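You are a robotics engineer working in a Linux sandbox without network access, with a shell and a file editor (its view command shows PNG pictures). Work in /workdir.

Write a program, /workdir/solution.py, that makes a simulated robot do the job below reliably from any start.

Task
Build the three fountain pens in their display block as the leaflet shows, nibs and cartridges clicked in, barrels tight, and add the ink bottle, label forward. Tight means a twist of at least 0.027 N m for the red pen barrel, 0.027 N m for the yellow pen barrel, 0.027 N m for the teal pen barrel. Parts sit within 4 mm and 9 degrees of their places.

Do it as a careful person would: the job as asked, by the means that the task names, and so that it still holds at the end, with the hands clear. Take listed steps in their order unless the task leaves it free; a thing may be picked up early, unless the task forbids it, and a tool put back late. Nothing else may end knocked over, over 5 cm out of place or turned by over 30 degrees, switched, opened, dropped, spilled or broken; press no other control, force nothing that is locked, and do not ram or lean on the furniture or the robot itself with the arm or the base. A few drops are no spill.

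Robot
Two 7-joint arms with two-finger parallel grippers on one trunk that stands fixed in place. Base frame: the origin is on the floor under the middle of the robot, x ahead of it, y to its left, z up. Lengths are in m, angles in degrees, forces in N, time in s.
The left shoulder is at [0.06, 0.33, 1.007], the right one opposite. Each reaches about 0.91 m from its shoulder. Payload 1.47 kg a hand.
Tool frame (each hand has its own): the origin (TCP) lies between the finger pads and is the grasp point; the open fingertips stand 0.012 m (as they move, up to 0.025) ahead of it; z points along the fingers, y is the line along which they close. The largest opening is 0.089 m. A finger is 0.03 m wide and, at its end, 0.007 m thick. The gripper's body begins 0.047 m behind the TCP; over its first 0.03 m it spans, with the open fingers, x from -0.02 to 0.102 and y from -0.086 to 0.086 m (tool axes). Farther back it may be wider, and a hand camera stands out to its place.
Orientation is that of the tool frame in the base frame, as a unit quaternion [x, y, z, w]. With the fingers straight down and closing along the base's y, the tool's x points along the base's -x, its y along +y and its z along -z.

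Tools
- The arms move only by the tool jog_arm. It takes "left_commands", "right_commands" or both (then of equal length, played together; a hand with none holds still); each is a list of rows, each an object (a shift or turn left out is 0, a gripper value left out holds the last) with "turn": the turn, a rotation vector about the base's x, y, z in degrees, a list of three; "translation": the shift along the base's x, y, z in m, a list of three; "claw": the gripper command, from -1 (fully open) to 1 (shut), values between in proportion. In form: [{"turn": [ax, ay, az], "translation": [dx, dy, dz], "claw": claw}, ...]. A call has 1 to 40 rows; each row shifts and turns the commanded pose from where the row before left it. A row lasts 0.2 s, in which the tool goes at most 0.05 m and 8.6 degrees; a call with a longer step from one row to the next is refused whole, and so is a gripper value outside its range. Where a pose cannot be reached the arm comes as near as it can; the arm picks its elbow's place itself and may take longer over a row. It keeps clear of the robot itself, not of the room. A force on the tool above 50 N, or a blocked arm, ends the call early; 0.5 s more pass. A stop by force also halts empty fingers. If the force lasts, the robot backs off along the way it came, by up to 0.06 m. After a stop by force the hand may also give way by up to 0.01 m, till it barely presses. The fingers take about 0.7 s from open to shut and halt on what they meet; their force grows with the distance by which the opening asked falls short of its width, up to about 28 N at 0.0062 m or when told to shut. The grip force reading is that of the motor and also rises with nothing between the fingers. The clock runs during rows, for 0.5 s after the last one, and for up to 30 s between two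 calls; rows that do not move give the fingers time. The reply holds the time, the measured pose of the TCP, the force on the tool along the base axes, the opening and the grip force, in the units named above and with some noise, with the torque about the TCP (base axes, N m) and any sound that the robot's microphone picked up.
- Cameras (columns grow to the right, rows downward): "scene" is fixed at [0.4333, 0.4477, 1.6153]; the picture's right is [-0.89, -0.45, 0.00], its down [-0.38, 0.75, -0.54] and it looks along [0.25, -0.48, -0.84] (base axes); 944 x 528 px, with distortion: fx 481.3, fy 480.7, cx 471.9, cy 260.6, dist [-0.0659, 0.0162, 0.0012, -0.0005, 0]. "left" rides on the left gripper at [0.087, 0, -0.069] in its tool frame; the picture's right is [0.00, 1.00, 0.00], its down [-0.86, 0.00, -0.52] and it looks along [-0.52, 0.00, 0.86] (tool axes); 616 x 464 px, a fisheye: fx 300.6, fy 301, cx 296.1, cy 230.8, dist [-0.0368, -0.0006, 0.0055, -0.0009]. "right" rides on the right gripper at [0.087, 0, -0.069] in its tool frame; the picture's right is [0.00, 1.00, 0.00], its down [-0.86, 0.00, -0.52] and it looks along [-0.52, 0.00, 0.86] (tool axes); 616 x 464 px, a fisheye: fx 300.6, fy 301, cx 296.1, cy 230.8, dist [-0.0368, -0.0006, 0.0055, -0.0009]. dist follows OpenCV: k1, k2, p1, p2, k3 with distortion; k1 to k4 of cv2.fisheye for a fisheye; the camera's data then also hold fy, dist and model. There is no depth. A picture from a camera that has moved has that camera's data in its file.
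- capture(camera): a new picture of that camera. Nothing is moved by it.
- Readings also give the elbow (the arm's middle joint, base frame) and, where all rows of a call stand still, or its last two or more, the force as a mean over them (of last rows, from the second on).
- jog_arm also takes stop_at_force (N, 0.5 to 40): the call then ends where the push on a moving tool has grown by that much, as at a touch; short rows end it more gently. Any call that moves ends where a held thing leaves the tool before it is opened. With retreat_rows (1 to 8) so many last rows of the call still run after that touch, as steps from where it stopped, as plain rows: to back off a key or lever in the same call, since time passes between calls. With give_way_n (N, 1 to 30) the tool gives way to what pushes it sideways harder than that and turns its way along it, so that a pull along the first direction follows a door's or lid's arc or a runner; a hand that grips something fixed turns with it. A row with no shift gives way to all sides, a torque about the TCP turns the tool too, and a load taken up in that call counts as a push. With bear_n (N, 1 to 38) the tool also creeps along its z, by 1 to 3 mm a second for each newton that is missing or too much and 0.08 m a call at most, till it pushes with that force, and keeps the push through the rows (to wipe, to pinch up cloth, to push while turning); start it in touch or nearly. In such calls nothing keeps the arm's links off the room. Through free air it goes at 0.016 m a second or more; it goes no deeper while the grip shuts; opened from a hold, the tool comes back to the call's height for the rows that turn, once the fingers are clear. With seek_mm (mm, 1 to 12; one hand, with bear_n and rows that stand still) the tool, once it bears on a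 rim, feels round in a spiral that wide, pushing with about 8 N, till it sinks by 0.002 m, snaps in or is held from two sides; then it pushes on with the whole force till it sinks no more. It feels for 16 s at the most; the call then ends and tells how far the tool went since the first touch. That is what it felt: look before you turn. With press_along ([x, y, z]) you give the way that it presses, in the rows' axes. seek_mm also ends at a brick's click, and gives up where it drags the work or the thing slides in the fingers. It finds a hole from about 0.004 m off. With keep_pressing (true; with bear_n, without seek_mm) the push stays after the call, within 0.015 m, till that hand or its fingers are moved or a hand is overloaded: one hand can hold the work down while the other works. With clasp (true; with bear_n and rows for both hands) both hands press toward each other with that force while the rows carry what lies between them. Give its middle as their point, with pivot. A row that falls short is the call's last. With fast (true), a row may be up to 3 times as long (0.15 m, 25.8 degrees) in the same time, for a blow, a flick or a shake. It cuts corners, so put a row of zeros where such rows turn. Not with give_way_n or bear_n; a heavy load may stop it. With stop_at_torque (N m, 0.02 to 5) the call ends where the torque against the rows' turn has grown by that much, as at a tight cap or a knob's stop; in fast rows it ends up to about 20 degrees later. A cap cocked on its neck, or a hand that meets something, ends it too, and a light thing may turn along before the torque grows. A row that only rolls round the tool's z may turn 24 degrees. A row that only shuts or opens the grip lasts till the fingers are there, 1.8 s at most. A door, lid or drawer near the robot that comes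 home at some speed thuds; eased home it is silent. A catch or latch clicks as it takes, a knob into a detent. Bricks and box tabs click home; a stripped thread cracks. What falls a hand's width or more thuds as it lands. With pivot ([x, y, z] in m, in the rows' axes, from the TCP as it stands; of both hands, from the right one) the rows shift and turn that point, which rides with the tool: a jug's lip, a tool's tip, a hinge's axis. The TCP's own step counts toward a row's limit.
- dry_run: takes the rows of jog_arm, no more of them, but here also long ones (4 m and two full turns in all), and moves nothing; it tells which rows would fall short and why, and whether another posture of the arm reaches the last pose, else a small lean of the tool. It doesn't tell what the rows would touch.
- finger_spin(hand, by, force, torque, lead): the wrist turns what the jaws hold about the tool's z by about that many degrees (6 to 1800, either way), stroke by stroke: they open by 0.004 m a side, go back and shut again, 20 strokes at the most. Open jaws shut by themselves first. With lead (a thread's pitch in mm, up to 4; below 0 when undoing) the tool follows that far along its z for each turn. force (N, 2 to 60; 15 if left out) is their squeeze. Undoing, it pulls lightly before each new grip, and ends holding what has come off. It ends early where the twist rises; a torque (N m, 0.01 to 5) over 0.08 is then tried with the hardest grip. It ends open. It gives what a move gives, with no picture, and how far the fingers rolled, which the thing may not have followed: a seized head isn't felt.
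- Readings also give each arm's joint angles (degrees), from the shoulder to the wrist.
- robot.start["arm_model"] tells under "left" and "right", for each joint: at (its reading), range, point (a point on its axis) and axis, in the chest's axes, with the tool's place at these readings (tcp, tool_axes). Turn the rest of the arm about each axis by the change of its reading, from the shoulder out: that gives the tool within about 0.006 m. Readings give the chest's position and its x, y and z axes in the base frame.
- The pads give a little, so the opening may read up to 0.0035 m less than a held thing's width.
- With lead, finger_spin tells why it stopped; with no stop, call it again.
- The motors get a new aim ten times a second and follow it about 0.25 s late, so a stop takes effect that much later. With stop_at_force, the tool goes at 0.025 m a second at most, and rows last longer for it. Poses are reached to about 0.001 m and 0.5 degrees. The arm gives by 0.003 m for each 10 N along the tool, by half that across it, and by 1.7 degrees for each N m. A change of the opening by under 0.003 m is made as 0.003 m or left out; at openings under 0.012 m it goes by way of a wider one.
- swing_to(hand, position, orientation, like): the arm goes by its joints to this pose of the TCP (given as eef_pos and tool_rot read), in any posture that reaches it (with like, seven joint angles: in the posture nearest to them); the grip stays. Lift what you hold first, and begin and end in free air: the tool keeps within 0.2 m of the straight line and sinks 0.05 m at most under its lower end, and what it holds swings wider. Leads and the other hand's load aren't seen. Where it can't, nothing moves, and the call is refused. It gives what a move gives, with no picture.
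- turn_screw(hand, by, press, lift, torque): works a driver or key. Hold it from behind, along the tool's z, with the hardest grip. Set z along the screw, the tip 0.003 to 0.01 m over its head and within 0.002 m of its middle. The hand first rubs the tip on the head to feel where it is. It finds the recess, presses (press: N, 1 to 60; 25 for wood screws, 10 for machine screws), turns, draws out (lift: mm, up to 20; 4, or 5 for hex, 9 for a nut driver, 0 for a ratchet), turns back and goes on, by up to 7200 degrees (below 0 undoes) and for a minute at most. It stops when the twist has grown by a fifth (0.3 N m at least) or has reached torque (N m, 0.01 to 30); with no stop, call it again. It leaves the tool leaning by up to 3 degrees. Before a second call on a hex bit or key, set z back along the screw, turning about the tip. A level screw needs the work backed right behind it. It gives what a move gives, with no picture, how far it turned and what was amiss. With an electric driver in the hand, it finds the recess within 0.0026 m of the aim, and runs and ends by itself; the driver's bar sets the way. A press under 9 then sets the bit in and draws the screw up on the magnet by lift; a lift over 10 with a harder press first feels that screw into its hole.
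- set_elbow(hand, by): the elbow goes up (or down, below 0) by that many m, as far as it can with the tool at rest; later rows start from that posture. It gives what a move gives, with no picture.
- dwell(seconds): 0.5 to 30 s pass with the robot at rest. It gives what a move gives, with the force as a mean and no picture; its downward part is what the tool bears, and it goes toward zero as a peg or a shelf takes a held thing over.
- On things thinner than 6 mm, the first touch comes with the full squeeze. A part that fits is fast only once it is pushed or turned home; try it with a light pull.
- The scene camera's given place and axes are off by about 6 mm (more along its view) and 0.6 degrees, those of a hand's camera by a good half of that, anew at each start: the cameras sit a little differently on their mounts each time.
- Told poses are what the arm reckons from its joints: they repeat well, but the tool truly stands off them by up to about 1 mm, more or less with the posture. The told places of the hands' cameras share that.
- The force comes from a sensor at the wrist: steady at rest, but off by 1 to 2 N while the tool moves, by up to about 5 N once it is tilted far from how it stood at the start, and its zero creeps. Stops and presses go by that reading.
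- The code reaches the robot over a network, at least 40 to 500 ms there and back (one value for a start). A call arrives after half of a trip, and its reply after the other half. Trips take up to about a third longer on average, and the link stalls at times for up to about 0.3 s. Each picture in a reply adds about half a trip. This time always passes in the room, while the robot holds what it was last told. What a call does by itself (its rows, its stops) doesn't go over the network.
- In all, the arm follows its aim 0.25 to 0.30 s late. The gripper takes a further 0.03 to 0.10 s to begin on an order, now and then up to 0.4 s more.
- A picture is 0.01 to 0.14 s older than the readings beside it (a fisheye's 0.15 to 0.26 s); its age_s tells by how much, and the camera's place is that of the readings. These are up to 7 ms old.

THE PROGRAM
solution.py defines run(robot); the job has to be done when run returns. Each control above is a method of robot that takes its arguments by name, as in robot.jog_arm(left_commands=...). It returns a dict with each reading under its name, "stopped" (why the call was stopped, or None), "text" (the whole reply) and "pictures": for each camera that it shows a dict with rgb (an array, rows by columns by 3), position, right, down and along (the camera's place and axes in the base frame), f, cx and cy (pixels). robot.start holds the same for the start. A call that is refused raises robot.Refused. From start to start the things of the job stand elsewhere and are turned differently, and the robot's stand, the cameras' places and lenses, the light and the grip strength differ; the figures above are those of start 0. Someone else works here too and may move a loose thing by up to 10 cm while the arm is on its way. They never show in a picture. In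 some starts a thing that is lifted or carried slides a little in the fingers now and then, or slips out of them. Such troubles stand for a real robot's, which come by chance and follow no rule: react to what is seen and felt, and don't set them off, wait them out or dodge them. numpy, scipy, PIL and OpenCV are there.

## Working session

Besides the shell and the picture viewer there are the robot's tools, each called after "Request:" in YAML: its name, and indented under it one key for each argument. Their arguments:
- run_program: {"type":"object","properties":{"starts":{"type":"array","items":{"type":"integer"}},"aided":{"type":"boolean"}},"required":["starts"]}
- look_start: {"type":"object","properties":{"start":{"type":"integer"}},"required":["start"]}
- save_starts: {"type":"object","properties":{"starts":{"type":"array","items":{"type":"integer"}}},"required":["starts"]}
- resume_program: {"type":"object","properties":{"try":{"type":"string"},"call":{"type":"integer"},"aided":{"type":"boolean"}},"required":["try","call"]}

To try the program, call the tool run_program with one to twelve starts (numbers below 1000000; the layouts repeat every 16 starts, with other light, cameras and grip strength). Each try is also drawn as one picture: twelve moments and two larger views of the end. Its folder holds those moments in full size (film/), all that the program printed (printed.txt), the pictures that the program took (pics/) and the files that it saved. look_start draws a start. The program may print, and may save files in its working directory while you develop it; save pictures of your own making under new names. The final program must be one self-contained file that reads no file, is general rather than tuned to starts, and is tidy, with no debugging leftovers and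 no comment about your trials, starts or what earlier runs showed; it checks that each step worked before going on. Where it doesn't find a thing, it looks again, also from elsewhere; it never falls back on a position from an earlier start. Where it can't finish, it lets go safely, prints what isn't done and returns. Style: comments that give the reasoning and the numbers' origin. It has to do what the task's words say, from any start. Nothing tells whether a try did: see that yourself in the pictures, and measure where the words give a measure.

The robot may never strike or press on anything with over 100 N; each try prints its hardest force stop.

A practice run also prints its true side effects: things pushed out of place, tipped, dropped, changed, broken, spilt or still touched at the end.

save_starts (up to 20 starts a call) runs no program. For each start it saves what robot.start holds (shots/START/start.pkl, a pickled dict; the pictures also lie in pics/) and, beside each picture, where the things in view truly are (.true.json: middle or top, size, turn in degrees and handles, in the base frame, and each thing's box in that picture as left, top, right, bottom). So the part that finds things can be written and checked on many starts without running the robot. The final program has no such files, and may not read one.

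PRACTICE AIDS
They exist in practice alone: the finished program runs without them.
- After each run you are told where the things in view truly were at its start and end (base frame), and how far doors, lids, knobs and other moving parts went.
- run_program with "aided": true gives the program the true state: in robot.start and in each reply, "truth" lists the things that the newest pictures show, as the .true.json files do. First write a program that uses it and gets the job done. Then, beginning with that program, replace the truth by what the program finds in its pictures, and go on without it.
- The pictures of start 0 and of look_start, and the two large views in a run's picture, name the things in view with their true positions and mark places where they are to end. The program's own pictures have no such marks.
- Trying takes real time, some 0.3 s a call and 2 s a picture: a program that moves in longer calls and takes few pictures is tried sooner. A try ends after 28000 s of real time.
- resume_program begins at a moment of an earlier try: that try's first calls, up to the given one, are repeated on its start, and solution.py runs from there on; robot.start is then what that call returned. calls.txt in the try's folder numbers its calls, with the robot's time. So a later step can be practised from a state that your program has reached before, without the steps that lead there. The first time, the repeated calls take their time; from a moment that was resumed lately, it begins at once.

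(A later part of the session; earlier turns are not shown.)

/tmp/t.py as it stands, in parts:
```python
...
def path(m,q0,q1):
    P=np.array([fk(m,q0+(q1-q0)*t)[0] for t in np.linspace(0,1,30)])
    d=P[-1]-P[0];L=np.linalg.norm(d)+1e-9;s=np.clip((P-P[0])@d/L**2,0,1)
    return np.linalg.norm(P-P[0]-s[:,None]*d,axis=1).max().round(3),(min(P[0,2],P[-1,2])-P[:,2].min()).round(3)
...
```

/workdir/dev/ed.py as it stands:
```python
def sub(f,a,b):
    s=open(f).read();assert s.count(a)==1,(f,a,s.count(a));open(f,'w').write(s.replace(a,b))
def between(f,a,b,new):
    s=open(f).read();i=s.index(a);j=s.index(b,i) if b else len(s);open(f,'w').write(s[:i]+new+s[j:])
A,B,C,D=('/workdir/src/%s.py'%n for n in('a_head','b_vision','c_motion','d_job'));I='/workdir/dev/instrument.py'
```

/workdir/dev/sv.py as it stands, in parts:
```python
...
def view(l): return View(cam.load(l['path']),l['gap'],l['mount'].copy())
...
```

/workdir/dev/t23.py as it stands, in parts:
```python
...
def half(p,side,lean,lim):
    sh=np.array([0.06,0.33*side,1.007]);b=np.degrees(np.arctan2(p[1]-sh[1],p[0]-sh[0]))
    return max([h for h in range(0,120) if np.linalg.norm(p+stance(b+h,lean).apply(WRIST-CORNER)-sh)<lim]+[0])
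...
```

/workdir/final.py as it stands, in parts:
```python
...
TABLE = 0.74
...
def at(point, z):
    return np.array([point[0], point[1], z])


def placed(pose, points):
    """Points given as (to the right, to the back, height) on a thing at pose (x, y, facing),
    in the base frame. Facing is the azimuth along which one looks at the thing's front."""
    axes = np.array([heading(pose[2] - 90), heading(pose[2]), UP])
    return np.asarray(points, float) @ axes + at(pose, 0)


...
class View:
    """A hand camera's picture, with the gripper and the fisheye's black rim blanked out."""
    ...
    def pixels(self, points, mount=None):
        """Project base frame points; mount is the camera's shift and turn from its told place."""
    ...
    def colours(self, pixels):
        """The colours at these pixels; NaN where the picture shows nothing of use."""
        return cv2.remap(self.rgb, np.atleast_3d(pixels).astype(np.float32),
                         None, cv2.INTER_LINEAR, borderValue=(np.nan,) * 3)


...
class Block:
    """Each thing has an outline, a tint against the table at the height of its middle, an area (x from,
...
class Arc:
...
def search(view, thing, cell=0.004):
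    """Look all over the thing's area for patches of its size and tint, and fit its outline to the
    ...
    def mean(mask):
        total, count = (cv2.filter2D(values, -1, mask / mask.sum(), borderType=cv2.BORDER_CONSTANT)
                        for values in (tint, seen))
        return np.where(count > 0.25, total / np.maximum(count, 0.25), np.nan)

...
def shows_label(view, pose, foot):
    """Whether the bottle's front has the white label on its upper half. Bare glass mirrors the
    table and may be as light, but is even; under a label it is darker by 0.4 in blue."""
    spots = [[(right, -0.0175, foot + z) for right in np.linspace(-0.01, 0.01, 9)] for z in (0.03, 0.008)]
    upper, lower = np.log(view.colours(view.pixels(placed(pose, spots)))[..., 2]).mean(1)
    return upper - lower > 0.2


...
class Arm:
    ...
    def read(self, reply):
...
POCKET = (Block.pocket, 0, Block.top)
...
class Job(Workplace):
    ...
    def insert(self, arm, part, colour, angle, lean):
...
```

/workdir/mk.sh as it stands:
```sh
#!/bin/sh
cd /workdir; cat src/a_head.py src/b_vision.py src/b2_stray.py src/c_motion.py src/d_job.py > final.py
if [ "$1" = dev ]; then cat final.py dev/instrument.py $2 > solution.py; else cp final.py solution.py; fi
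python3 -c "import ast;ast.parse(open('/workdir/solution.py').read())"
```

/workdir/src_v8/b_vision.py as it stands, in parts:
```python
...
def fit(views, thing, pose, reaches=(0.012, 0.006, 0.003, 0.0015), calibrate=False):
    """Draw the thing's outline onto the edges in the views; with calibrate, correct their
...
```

```bash
cd /workdir && cat > dev/lastlook.py <<'EOF'
import glob,json,os,pickle,sys,numpy as np
from PIL import Image
sys.path.insert(0,'/workdir')
import final as S
def load(png):
    j=json.load(open(png[:-4]+'.json'));j={k:(np.array(v) if isinstance(v,list) else v) for k,v in j.items()}
    j['rgb']=np.array(Image.open(png).convert('RGB'));return j
def views():
    out=[]
    for d in sorted(sum((glob.glob(f'runs/{r}_start*') for r in ('045','051','054','061','062','063','064')),[])):
        if 'Done.' not in open(d+'/printed.txt').read(): continue
        ps=sorted(glob.glob(d+'/pics/*_right.png'),key=lambda p:int(os.path.basename(p).split('_')[0]))
        for p in ps[-2:] if d.endswith('061_start110') else ps[-1:]:
            v=S.View(load(p),0.043,np.zeros(6))
            r=S.search(v,S.Block)
            if not r: print(d,'no block');continue
            pose,s=max(r,key=lambda r:r[1]);out.append((p,pose,s))
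    return out
if __name__=='__main__':
    V=views();pickle.dump(V,open('dev/last.pkl','wb'))
    crops=[]
    for p,pose,s in V:
        v=S.View(load(p),0.043,np.zeros(6));bp=S.at(S.placed(pose,S.POCKET),pose[2])
        spots=[[(r,-0.0175,0.75+z) for r in np.linspace(-0.01,0.01,9)] for z in (0.036,0.033,0.03,0.027,0.024,0.008)]
        L=np.log(v.colours(v.pixels(S.placed(bp,spots)))[...,2]).mean(1)
        print(p[5:17],round(s,2),(L[:-1]-L[-1]).round(2))
        c=v.pixels(S.placed(bp,(0,-0.0175,0.78)));x,y=c.round().astype(int)
        crops.append(Image.open(p).convert('RGB').crop((x-35,y-40,x+35,y+30)).resize((140,140),Image.BICUBIC))
    W=Image.new('RGB',(140*12,140*((len(crops)+11)//12)))
    for i,c in enumerate(crops): W.paste(c,(140*(i%12),140*(i//12)))
    W.save('/tmp/a.png')
EOF
python3 dev/lastlook.py
```

```text
045_start75/ 0.56 [0.5  0.45 0.43 0.42 0.31]
045_start76/ 0.66 [0.6  0.51 0.48 0.45 0.37]
045_start77/ 0.76 [0.59 0.5  0.51 0.48 0.35]
045_start78/ 0.78 [0.39 0.32 0.3  0.24 0.09]
045_start79/ 0.76 [0.56 0.52 0.53 0.49 0.3 ]
045_start80/ 0.47 [0.46 0.46 0.44 0.37 0.07]
045_start81/ 0.47 [0.48 0.47 0.43 0.43 0.37]
045_start82/ 0.73 [0.45 0.4  0.39 0.34 0.13]
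045_start83/ 0.68 [0.61 0.5  0.5  0.54 0.48]
045_start84/ 0.76 [0.43 0.36 0.34 0.32 0.3 ]
051_start86/ 0.69 [0.51 0.43 0.42 0.36 0.22]
051_start87/ 0.48 [0.37 0.32 0.31 0.3  0.12]
051_start88/ 0.48 [0.61 0.65 0.61 0.64 0.63]
051_start89/ 0.46 [0.54 0.45 0.44 0.4  0.2 ]
051_start90/ 0.5 [0.31 0.28 0.27 0.23 0.07]
051_start91/ 0.56 [0.33 0.29 0.27 0.22 0.04]
051_start92/ 0.48 [0.57 0.5  0.5  0.46 0.31]
051_start93/ 0.68 [0.51 0.46 0.44 0.42 0.35]
051_start94/ 0.77 [0.63 0.61 0.59 0.54 0.36]
051_start95/ 0.78 [0.42 0.4  0.36 0.38 0.35]
051_start96/ 0.78 [0.72 0.65 0.64 0.6  0.45]
054_start100 0.79 [0.46 0.42 0.38 0.36 0.25]
054_start101 0.66 [0.64 0.58 0.57 0.51 0.3 ]
054_start102 0.78 [0.51 0.54 0.46 0.51 0.49]
054_start103 0.56 [0.53 0.48 0.45 0.37 0.09]
054_start104 0.78 [0.74 0.69 0.7  0.65 0.46]
054_start105 0.8 [0.64 0.58 0.57 0.52 0.32]
054_start106 0.68 [0.57 0.5  0.52 0.5  0.38]
054_start107 0.52 [0.5  0.44 0.42 0.37 0.22]
054_start108 0.69 [0.73 0.63 0.64 0.63 0.6 ]
054_start97/ 0.78 [0.5  0.5  0.43 0.45 0.4 ]
054_start98/ 0.68 [0.42 0.38 0.39 0.38 0.23]
054_start99/ 0.74 [0.54 0.56 0.52 0.54 0.49]
061_start109 0.35 [0.42 0.4  0.33 0.34 0.29]
061_start110 0.8 [ 0.32  0.25  0.2   0.14 -0.05]
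061_start110 0.8 [0.33 0.26 0.25 0.2  0.05]
061_start111 0.73 [0.52 0.43 0.44 0.45 0.35]
061_start112 0.36 [0.43 0.38 0.34 0.33 0.25]
061_start113 0.79 [0.5  0.44 0.41 0.42 0.39]
061_start114 0.42 [0.52 0.52 0.48 0.46 0.39]
061_start115 0.64 [0.58 0.6  0.53 0.57 0.55]
061_start116 0.76 [0.59 0.55 0.53 0.45 0.26]
061_start117 0.68 [0.5  0.41 0.4  0.4  0.26]
061_start118 0.79 [0.59 0.53 0.52 0.48 0.37]
061_start119 0.46 [0.44 0.37 0.39 0.36 0.25]
061_start120 0.71 [0.58 0.5  0.48 0.45 0.27]
```

View /tmp/a.png

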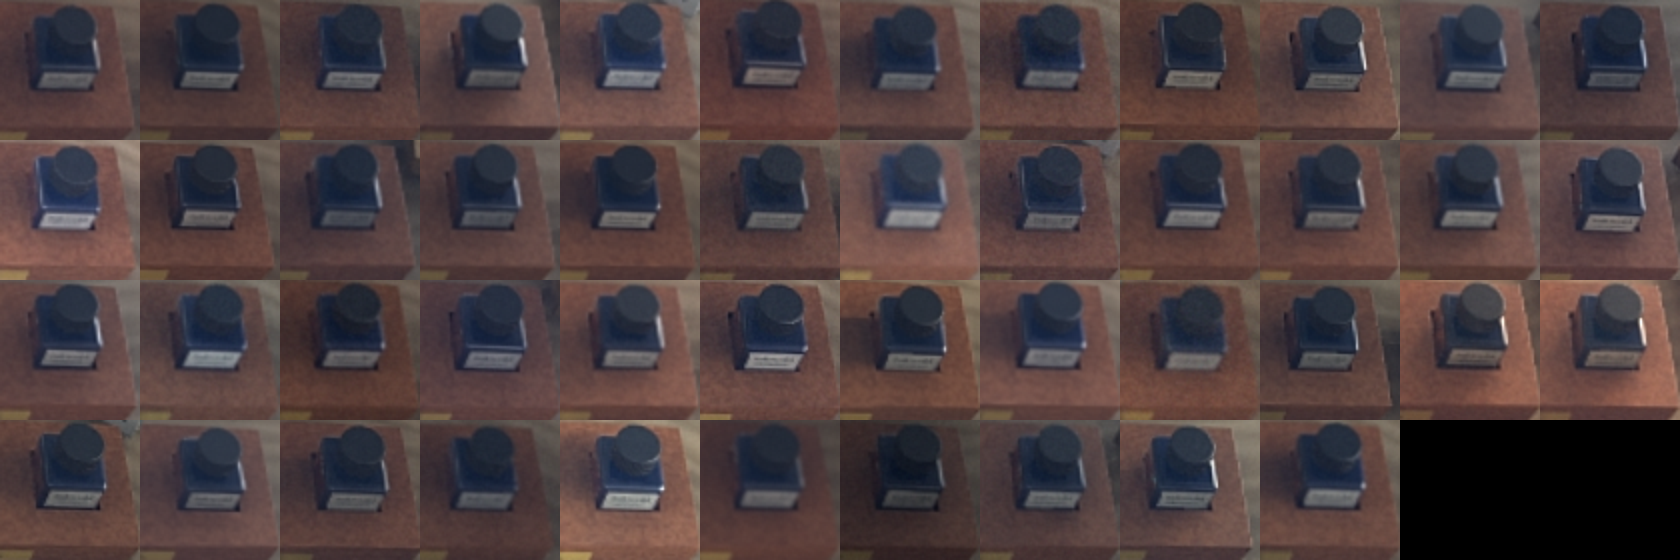

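```bash
cd /workdir && for s in 109 112 114; do tail -9 runs/061_start$s/calls.txt | awk '{printf "%s ", $4}'; echo; done; python3 - <<'EOF'
import pickle,sys,numpy as np
sys.path.insert(0,'dev');sys.path.insert(0,'.')
from lastlook import *
V=pickle.load(open('dev/last.pkl','rb'))
ims=[]
for p,pose,s in V:
    if s<0.47:
        v=S.View(load(p),0.043,np.zeros(6))
        r=S.fit([v],S.Block,pose,(0.006,0.003,0.0015));print(p,round(s,2),round(r[1],2))
        ims.append(Image.open(p).convert('RGB').crop((120,60,480,260)))
W=Image.new('RGB',(360*3,400))
for i,c in enumerate(ims[:6]): W.paste(c,(360*(i%3),200*(i//3)))
W.save('/tmp/a.png')
EOF
sed -n 150,243p src/b_vision.py
```

```text
jog_arm jog_arm jog_arm jog_arm jog_arm jog_arm dwell capture jog_arm 
jog_arm jog_arm jog_arm jog_arm swing_to jog_arm dwell capture jog_arm 
jog_arm jog_arm jog_arm jog_arm swing_to jog_arm dwell capture jog_arm 
runs/051_start89/pics/539_right.png 0.46 0.46
runs/061_start109/pics/543_right.png 0.35 0.42
runs/061_start112/pics/569_right.png 0.36 0.35
runs/061_start114/pics/591_right.png 0.42 0.4
runs/061_start119/pics/560_right.png 0.46 0.44
    offsets = np.arange(-span - 1, span + 1.1, 0.5)
    across = pixels[:, None] + offsets[:, None] * inward[:, None]
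    # Three parallel profiles are averaged against grain and the wood's texture.
    sideways = inward[:, None, ::-1] * [1, -1]
    profile = np.mean([view.colours(across + k * sideways) for k in (-1.5, 0, 1.5)], 0)
    seen = np.isfinite(profile).all((1, 2))
    profile = profile[seen]
    profile /= profile.mean(1, keepdims=True)
    rise = ((profile[:, 4:] - profile[:, :-4]) * contrasts[seen, None]).sum(2)
    best = rise[:, 1:-1].argmax(1) + 1
    before, peak, after = (rise[np.arange(len(rise)), best + k] for k in (-1, 0, 1))
    is_peak = (peak >= before) & (peak >= after)
    vertex = (before - after) / np.minimum(before + after - 2 * peak, -1e-6) / 2  # of their parabola
    shift = offsets[best + 2] + 0.5 * vertex * is_peak
    weight = np.clip(peak / 0.4, 0, 1) * is_peak
    return places[seen], pixels[seen] + shift[:, None] * inward[seen], inward[seen], weight, len(places)


def fit(views, thing, pose, reaches=(0.012, 0.006, 0.003, 0.0015), calibrate=False):
    """Draw the thing's outline onto the edges in the views; with calibrate, correct their
    camera's mount as well. Returns the pose and the share of the outline that lies on an edge."""
    scale = np.array([0.001, 0.001, 1] + [0.001] * 3 + [np.radians(0.1)] * 3)
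    state = np.r_[pose, views[0].mount] / scale
    # Pull toward the first guess, in pixels per unit. The mount is off by some 2 mm and 0.2
    # degrees an axis; the pose is only kept from running along what a picture leaves open.
    guess, pull = np.r_[state[:3], np.zeros(6)], np.array([0.2] * 3 + [1.0] * 6)
    free = 9 if calibrate else 3

    def misses(values):
        values = values * scale
        return np.concatenate([((view.pixels(placed(values, places), values[3:]) - pixels) * normals).sum(1)
                               for view, (places, pixels, normals, *_) in zip(views, found)])

    for reach in reaches:
        found = [find_edges(view, thing, state[:3] * scale[:3], reach) for view in views]
        strength = np.concatenate([edges[3] for edges in found])
        if strength.sum() < 4:
            return pose, 0
        for outlier in (1000, 500, 300, 300):  # Gauss-Newton steps, ever harder on stray edges
            miss = misses(state)
            weight = strength / np.hypot(1, miss / (outlier * reach))
            slopes = np.array([misses(state + 0.1 * step) - miss for step in np.eye(9)[:free]]).T / 0.1
            matrix = np.r_[weight[:, None] * slopes, np.diag(pull[:free])]
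            errors = np.r_[weight * miss, (pull * (state - guess))[:free]]
            state[:free] -= np.linalg.lstsq(matrix, errors, rcond=None)[0]
        views[0].mount[:] = state[3:] * scale[3:]
    on_edge = (abs(misses(state)) < 1) & (strength > 0.4)
    return state[:3] * scale[:3], on_edge.sum() / sum(edges[4] for edges in found)


def search(view, thing, cell=0.004):
    """Look all over the thing's area for patches of its size and tint, and fit its outline to the
    likeliest ones. Returns their poses, each with its support."""
    x, y = np.meshgrid(np.arange(*thing.area[:2], cell), np.arange(*thing.area[2:], cell), indexing="ij")
    tint = np.log(view.colours(view.pixels(np.stack([x, y, 0 * x + thing.middle], -1)))) @ thing.tint
    seen = np.isfinite(tint).astype(float)
    tint = np.nan_to_num(np.clip(tint - np.nanmedian(tint), 0, 1))

    def mean(mask):
        total, count = (cv2.filter2D(values, -1, mask / mask.sum(), borderType=cv2.BORDER_CONSTANT)
                        for values in (tint, seen))
        return np.where(count > 0.25, total / np.maximum(count, 0.25), np.nan)

    offsets = np.stack(np.meshgrid(*[np.arange(-0.16, 0.161, cell)] * 2, indexing="ij"), -1)
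    facings, scores = np.arange(-60, 61, 5), []
    for facing in facings:
        along = abs(offsets @ heading(facing - 90)[:2]) - thing.size[0] / 2
        across = abs(offsets @ heading(facing)[:2]) - thing.size[1] / 2
        outside = np.maximum(along, across)
        scores.append(mean(outside < 0) - mean((outside > 0.004) & (outside < 0.02)))
    scores, results = np.nan_to_num(scores), []
    for _ in range(4):
        k, i, j = np.unravel_index(scores.argmax(), scores.shape)
        if scores[k, i, j] < thing.least_tint:
            break
        results.append(fit([view], thing, np.array([x[i, j], y[i, j], facings[k]])))
        scores[max(k - 2, 0):k + 3, np.hypot(x - x[i, j], y - y[i, j]) < 0.02] = 0
    return results


def name_colours(view, feet, bottom, top, radius):
    """The colours of three upright parts, one of each, from their near sides between the heights
    bottom and top; None if the best order does not stand out (it leads by 1 when lit well)."""
    seen = []
    for foot in feet:
        x, y, _ = view.position() - foot
        side = radius * heading(np.degrees(np.arctan2(y, x)) + np.linspace(-50, 50, 7))
        spots = np.linspace(at(foot, bottom), at(foot, top), 8)[:, None] + side
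        seen.append(np.log(view.colours(view.pixels(spots))).mean((0, 1)))
    scores = {order: sum(PEN_TINTS[name] @ colour for name, colour in zip(order, seen))
              for order in permutations(PEN_TINTS)}
    best, second = sorted(scores, key=scores.get, reverse=True)[:2]
    return best if scores[best] - scores[second] > 0.4 else None
```

View /tmp/a.png

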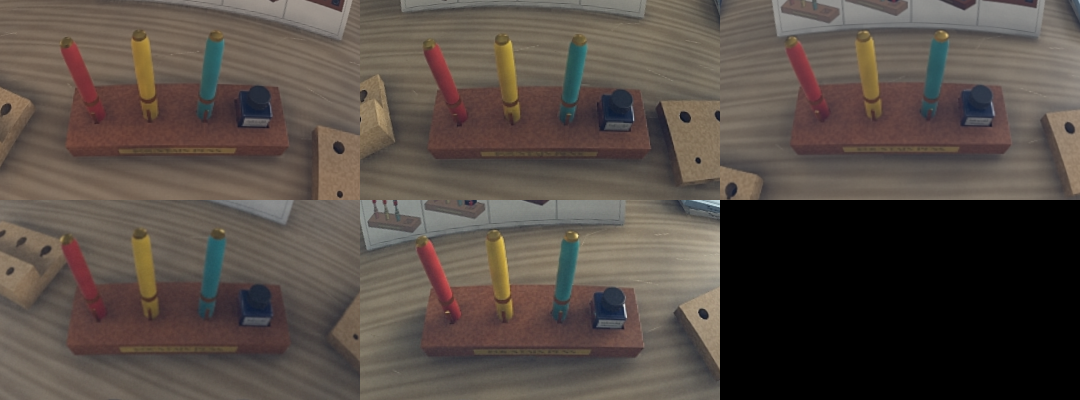

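```bash
cd /workdir && python3 - <<'EOF'
import pickle,sys,numpy as np
sys.path.insert(0,'dev');sys.path.insert(0,'.')
from lastlook import *
V=pickle.load(open('dev/last.pkl','rb'))
R=[];N=[]
for p,pose,s in V:
    v=S.View(load(p),0.043,np.zeros(6));bp=S.at(S.placed(pose,S.POCKET),pose[2])
    def row(z,back=-0.0175): return np.log(v.colours(v.pixels(S.placed(bp,[[(r,back,0.75+z) for r in np.linspace(-0.01,0.01,9)]])))).mean((0,1))
    R.append([row(z)-row(0.008) for z in (0.03,0.033,0.035)]);N.append(row(0.042,-0.013)-row(0.008))
R=np.array(R);N=np.array(N);np.set_printoptions(precision=2,suppress=True)
print('label min',R.min(0),'\nmedian',np.median(R,0),'\nshoulder max',N.max(0),'median',np.median(N,0))
EOF
grep -n "shows_label" src/*.py
```

```text
label min [[-0.15  0.14  0.2 ]
 [-0.12  0.2   0.25]
 [-0.09  0.23  0.29]] 
median [[0.09 0.4  0.44]
 [0.12 0.43 0.47]
 [0.15 0.46 0.5 ]] 
shoulder max [-0.39  0.05  0.28] median [-0.94 -0.36  0.08]
src/b_vision.py:245:def shows_label(view, pose, foot):
src/d_job.py:554:            if shows_label(view, self.poses[Bottle], TABLE):
src/d_job.py:594:        if not shows_label(view, at(placed(pose, POCKET), pose[2]), Block.floor):
```

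```bash
cd /workdir && python3 - <<'EOF'
exec(open('dev/ed.py').read())
between(B,'def shows_label(',None,'''def shows_label(view, pose, in_pocket=False):
    """Whether the bottle's front has the white label on its upper half. Bare glass mirrors the
    table and may be as light, but is even; under a label it is darker by 0.4 in blue. In the pocket
    only the label's top shows, and under it the block, which is darker by 0.2 to 0.7 in green."""
    height, channel, least = (Block.floor + 0.035, 1, 0.1) if in_pocket else (TABLE + 0.03, 2, 0.2)
    spots = [[(right, -0.0175, z) for right in np.linspace(-0.01, 0.01, 9)] for z in (height, height - 0.022)]
    upper, lower = np.log(view.colours(view.pixels(placed(pose, spots)))[..., channel]).mean(1)
    return upper - lower > least


''')
sub(D,'shows_label(view, self.poses[Bottle], TABLE)','shows_label(view, self.poses[Bottle])')
sub(D,'shows_label(view, at(placed(pose, POCKET), pose[2]), Block.floor)','shows_label(view, at(placed(pose, POCKET), pose[2]), in_pocket=True)')
EOF
./mk.sh; diff final.py final_v8.py; python3 - <<'EOF'
import pickle,sys,numpy as np
sys.path.insert(0,'dev');sys.path.insert(0,'.')
from lastlook import *
V=pickle.load(open('dev/last.pkl','rb'));R=[]
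for p,pose,s in V:
    v=S.View(load(p),0.043,np.zeros(6));bp=S.at(S.placed(pose,S.POCKET),pose[2])
    def row(z,back=-0.0175): return np.log(v.colours(v.pixels(S.placed(bp,[[(r,back,0.75+z) for r in np.linspace(-0.01,0.01,9)]])))).mean((0,1))
    R.append((S.shows_label(v,bp,True),(row(0.035)-row(0.013))[1]))
R=np.array(R);print(R[:,0].mean(),R[:,1].min(),R[:,1].max())
EOF
awk 'length>110' solution.py | wc -l
```

```text
297c297
< def shows_label(view, pose, in_pocket=False):
---
> def shows_label(view, pose, foot):
299,304c299,302
<     table and may be as light, but is even; under a label it is darker by 0.4 in blue. In the pocket
<     only the label's top shows, and under it the block, which is darker by 0.2 to 0.7 in green."""
<     height, channel, least = (Block.floor + 0.035, 1, 0.1) if in_pocket else (TABLE + 0.03, 2, 0.2)
<     spots = [[(right, -0.0175, z) for right in np.linspace(-0.01, 0.01, 9)] for z in (height, height - 0.022)]
<     upper, lower = np.log(view.colours(view.pixels(placed(pose, spots)))[..., channel]).mean(1)
<     return upper - lower > least
---
>     table and may be as light, but is even; under a label it is darker by 0.4 in blue."""
>     spots = [[(right, -0.0175, foot + z) for right in np.linspace(-0.01, 0.01, 9)] for z in (0.03, 0.008)]
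>     upper, lower = np.log(view.colours(view.pixels(placed(pose, spots)))[..., 2]).mean(1)
>     return upper - lower > 0.2
1380c1378
<             if shows_label(view, self.poses[Bottle]):
---
>             if shows_label(view, self.poses[Bottle], TABLE):
1420c1418
<         if not shows_label(view, at(placed(pose, POCKET), pose[2]), in_pocket=True):
---
>         if not shows_label(view, at(placed(pose, POCKET), pose[2]), Block.floor):
1.0 0.24831438 0.68820477
0
```

```bash
cd /workdir && cp final.py final_v9.py && rm -rf src_v9 && cp -r src src_v9 && cmp solution.py final_v9.py
```

```text
(no output)
```

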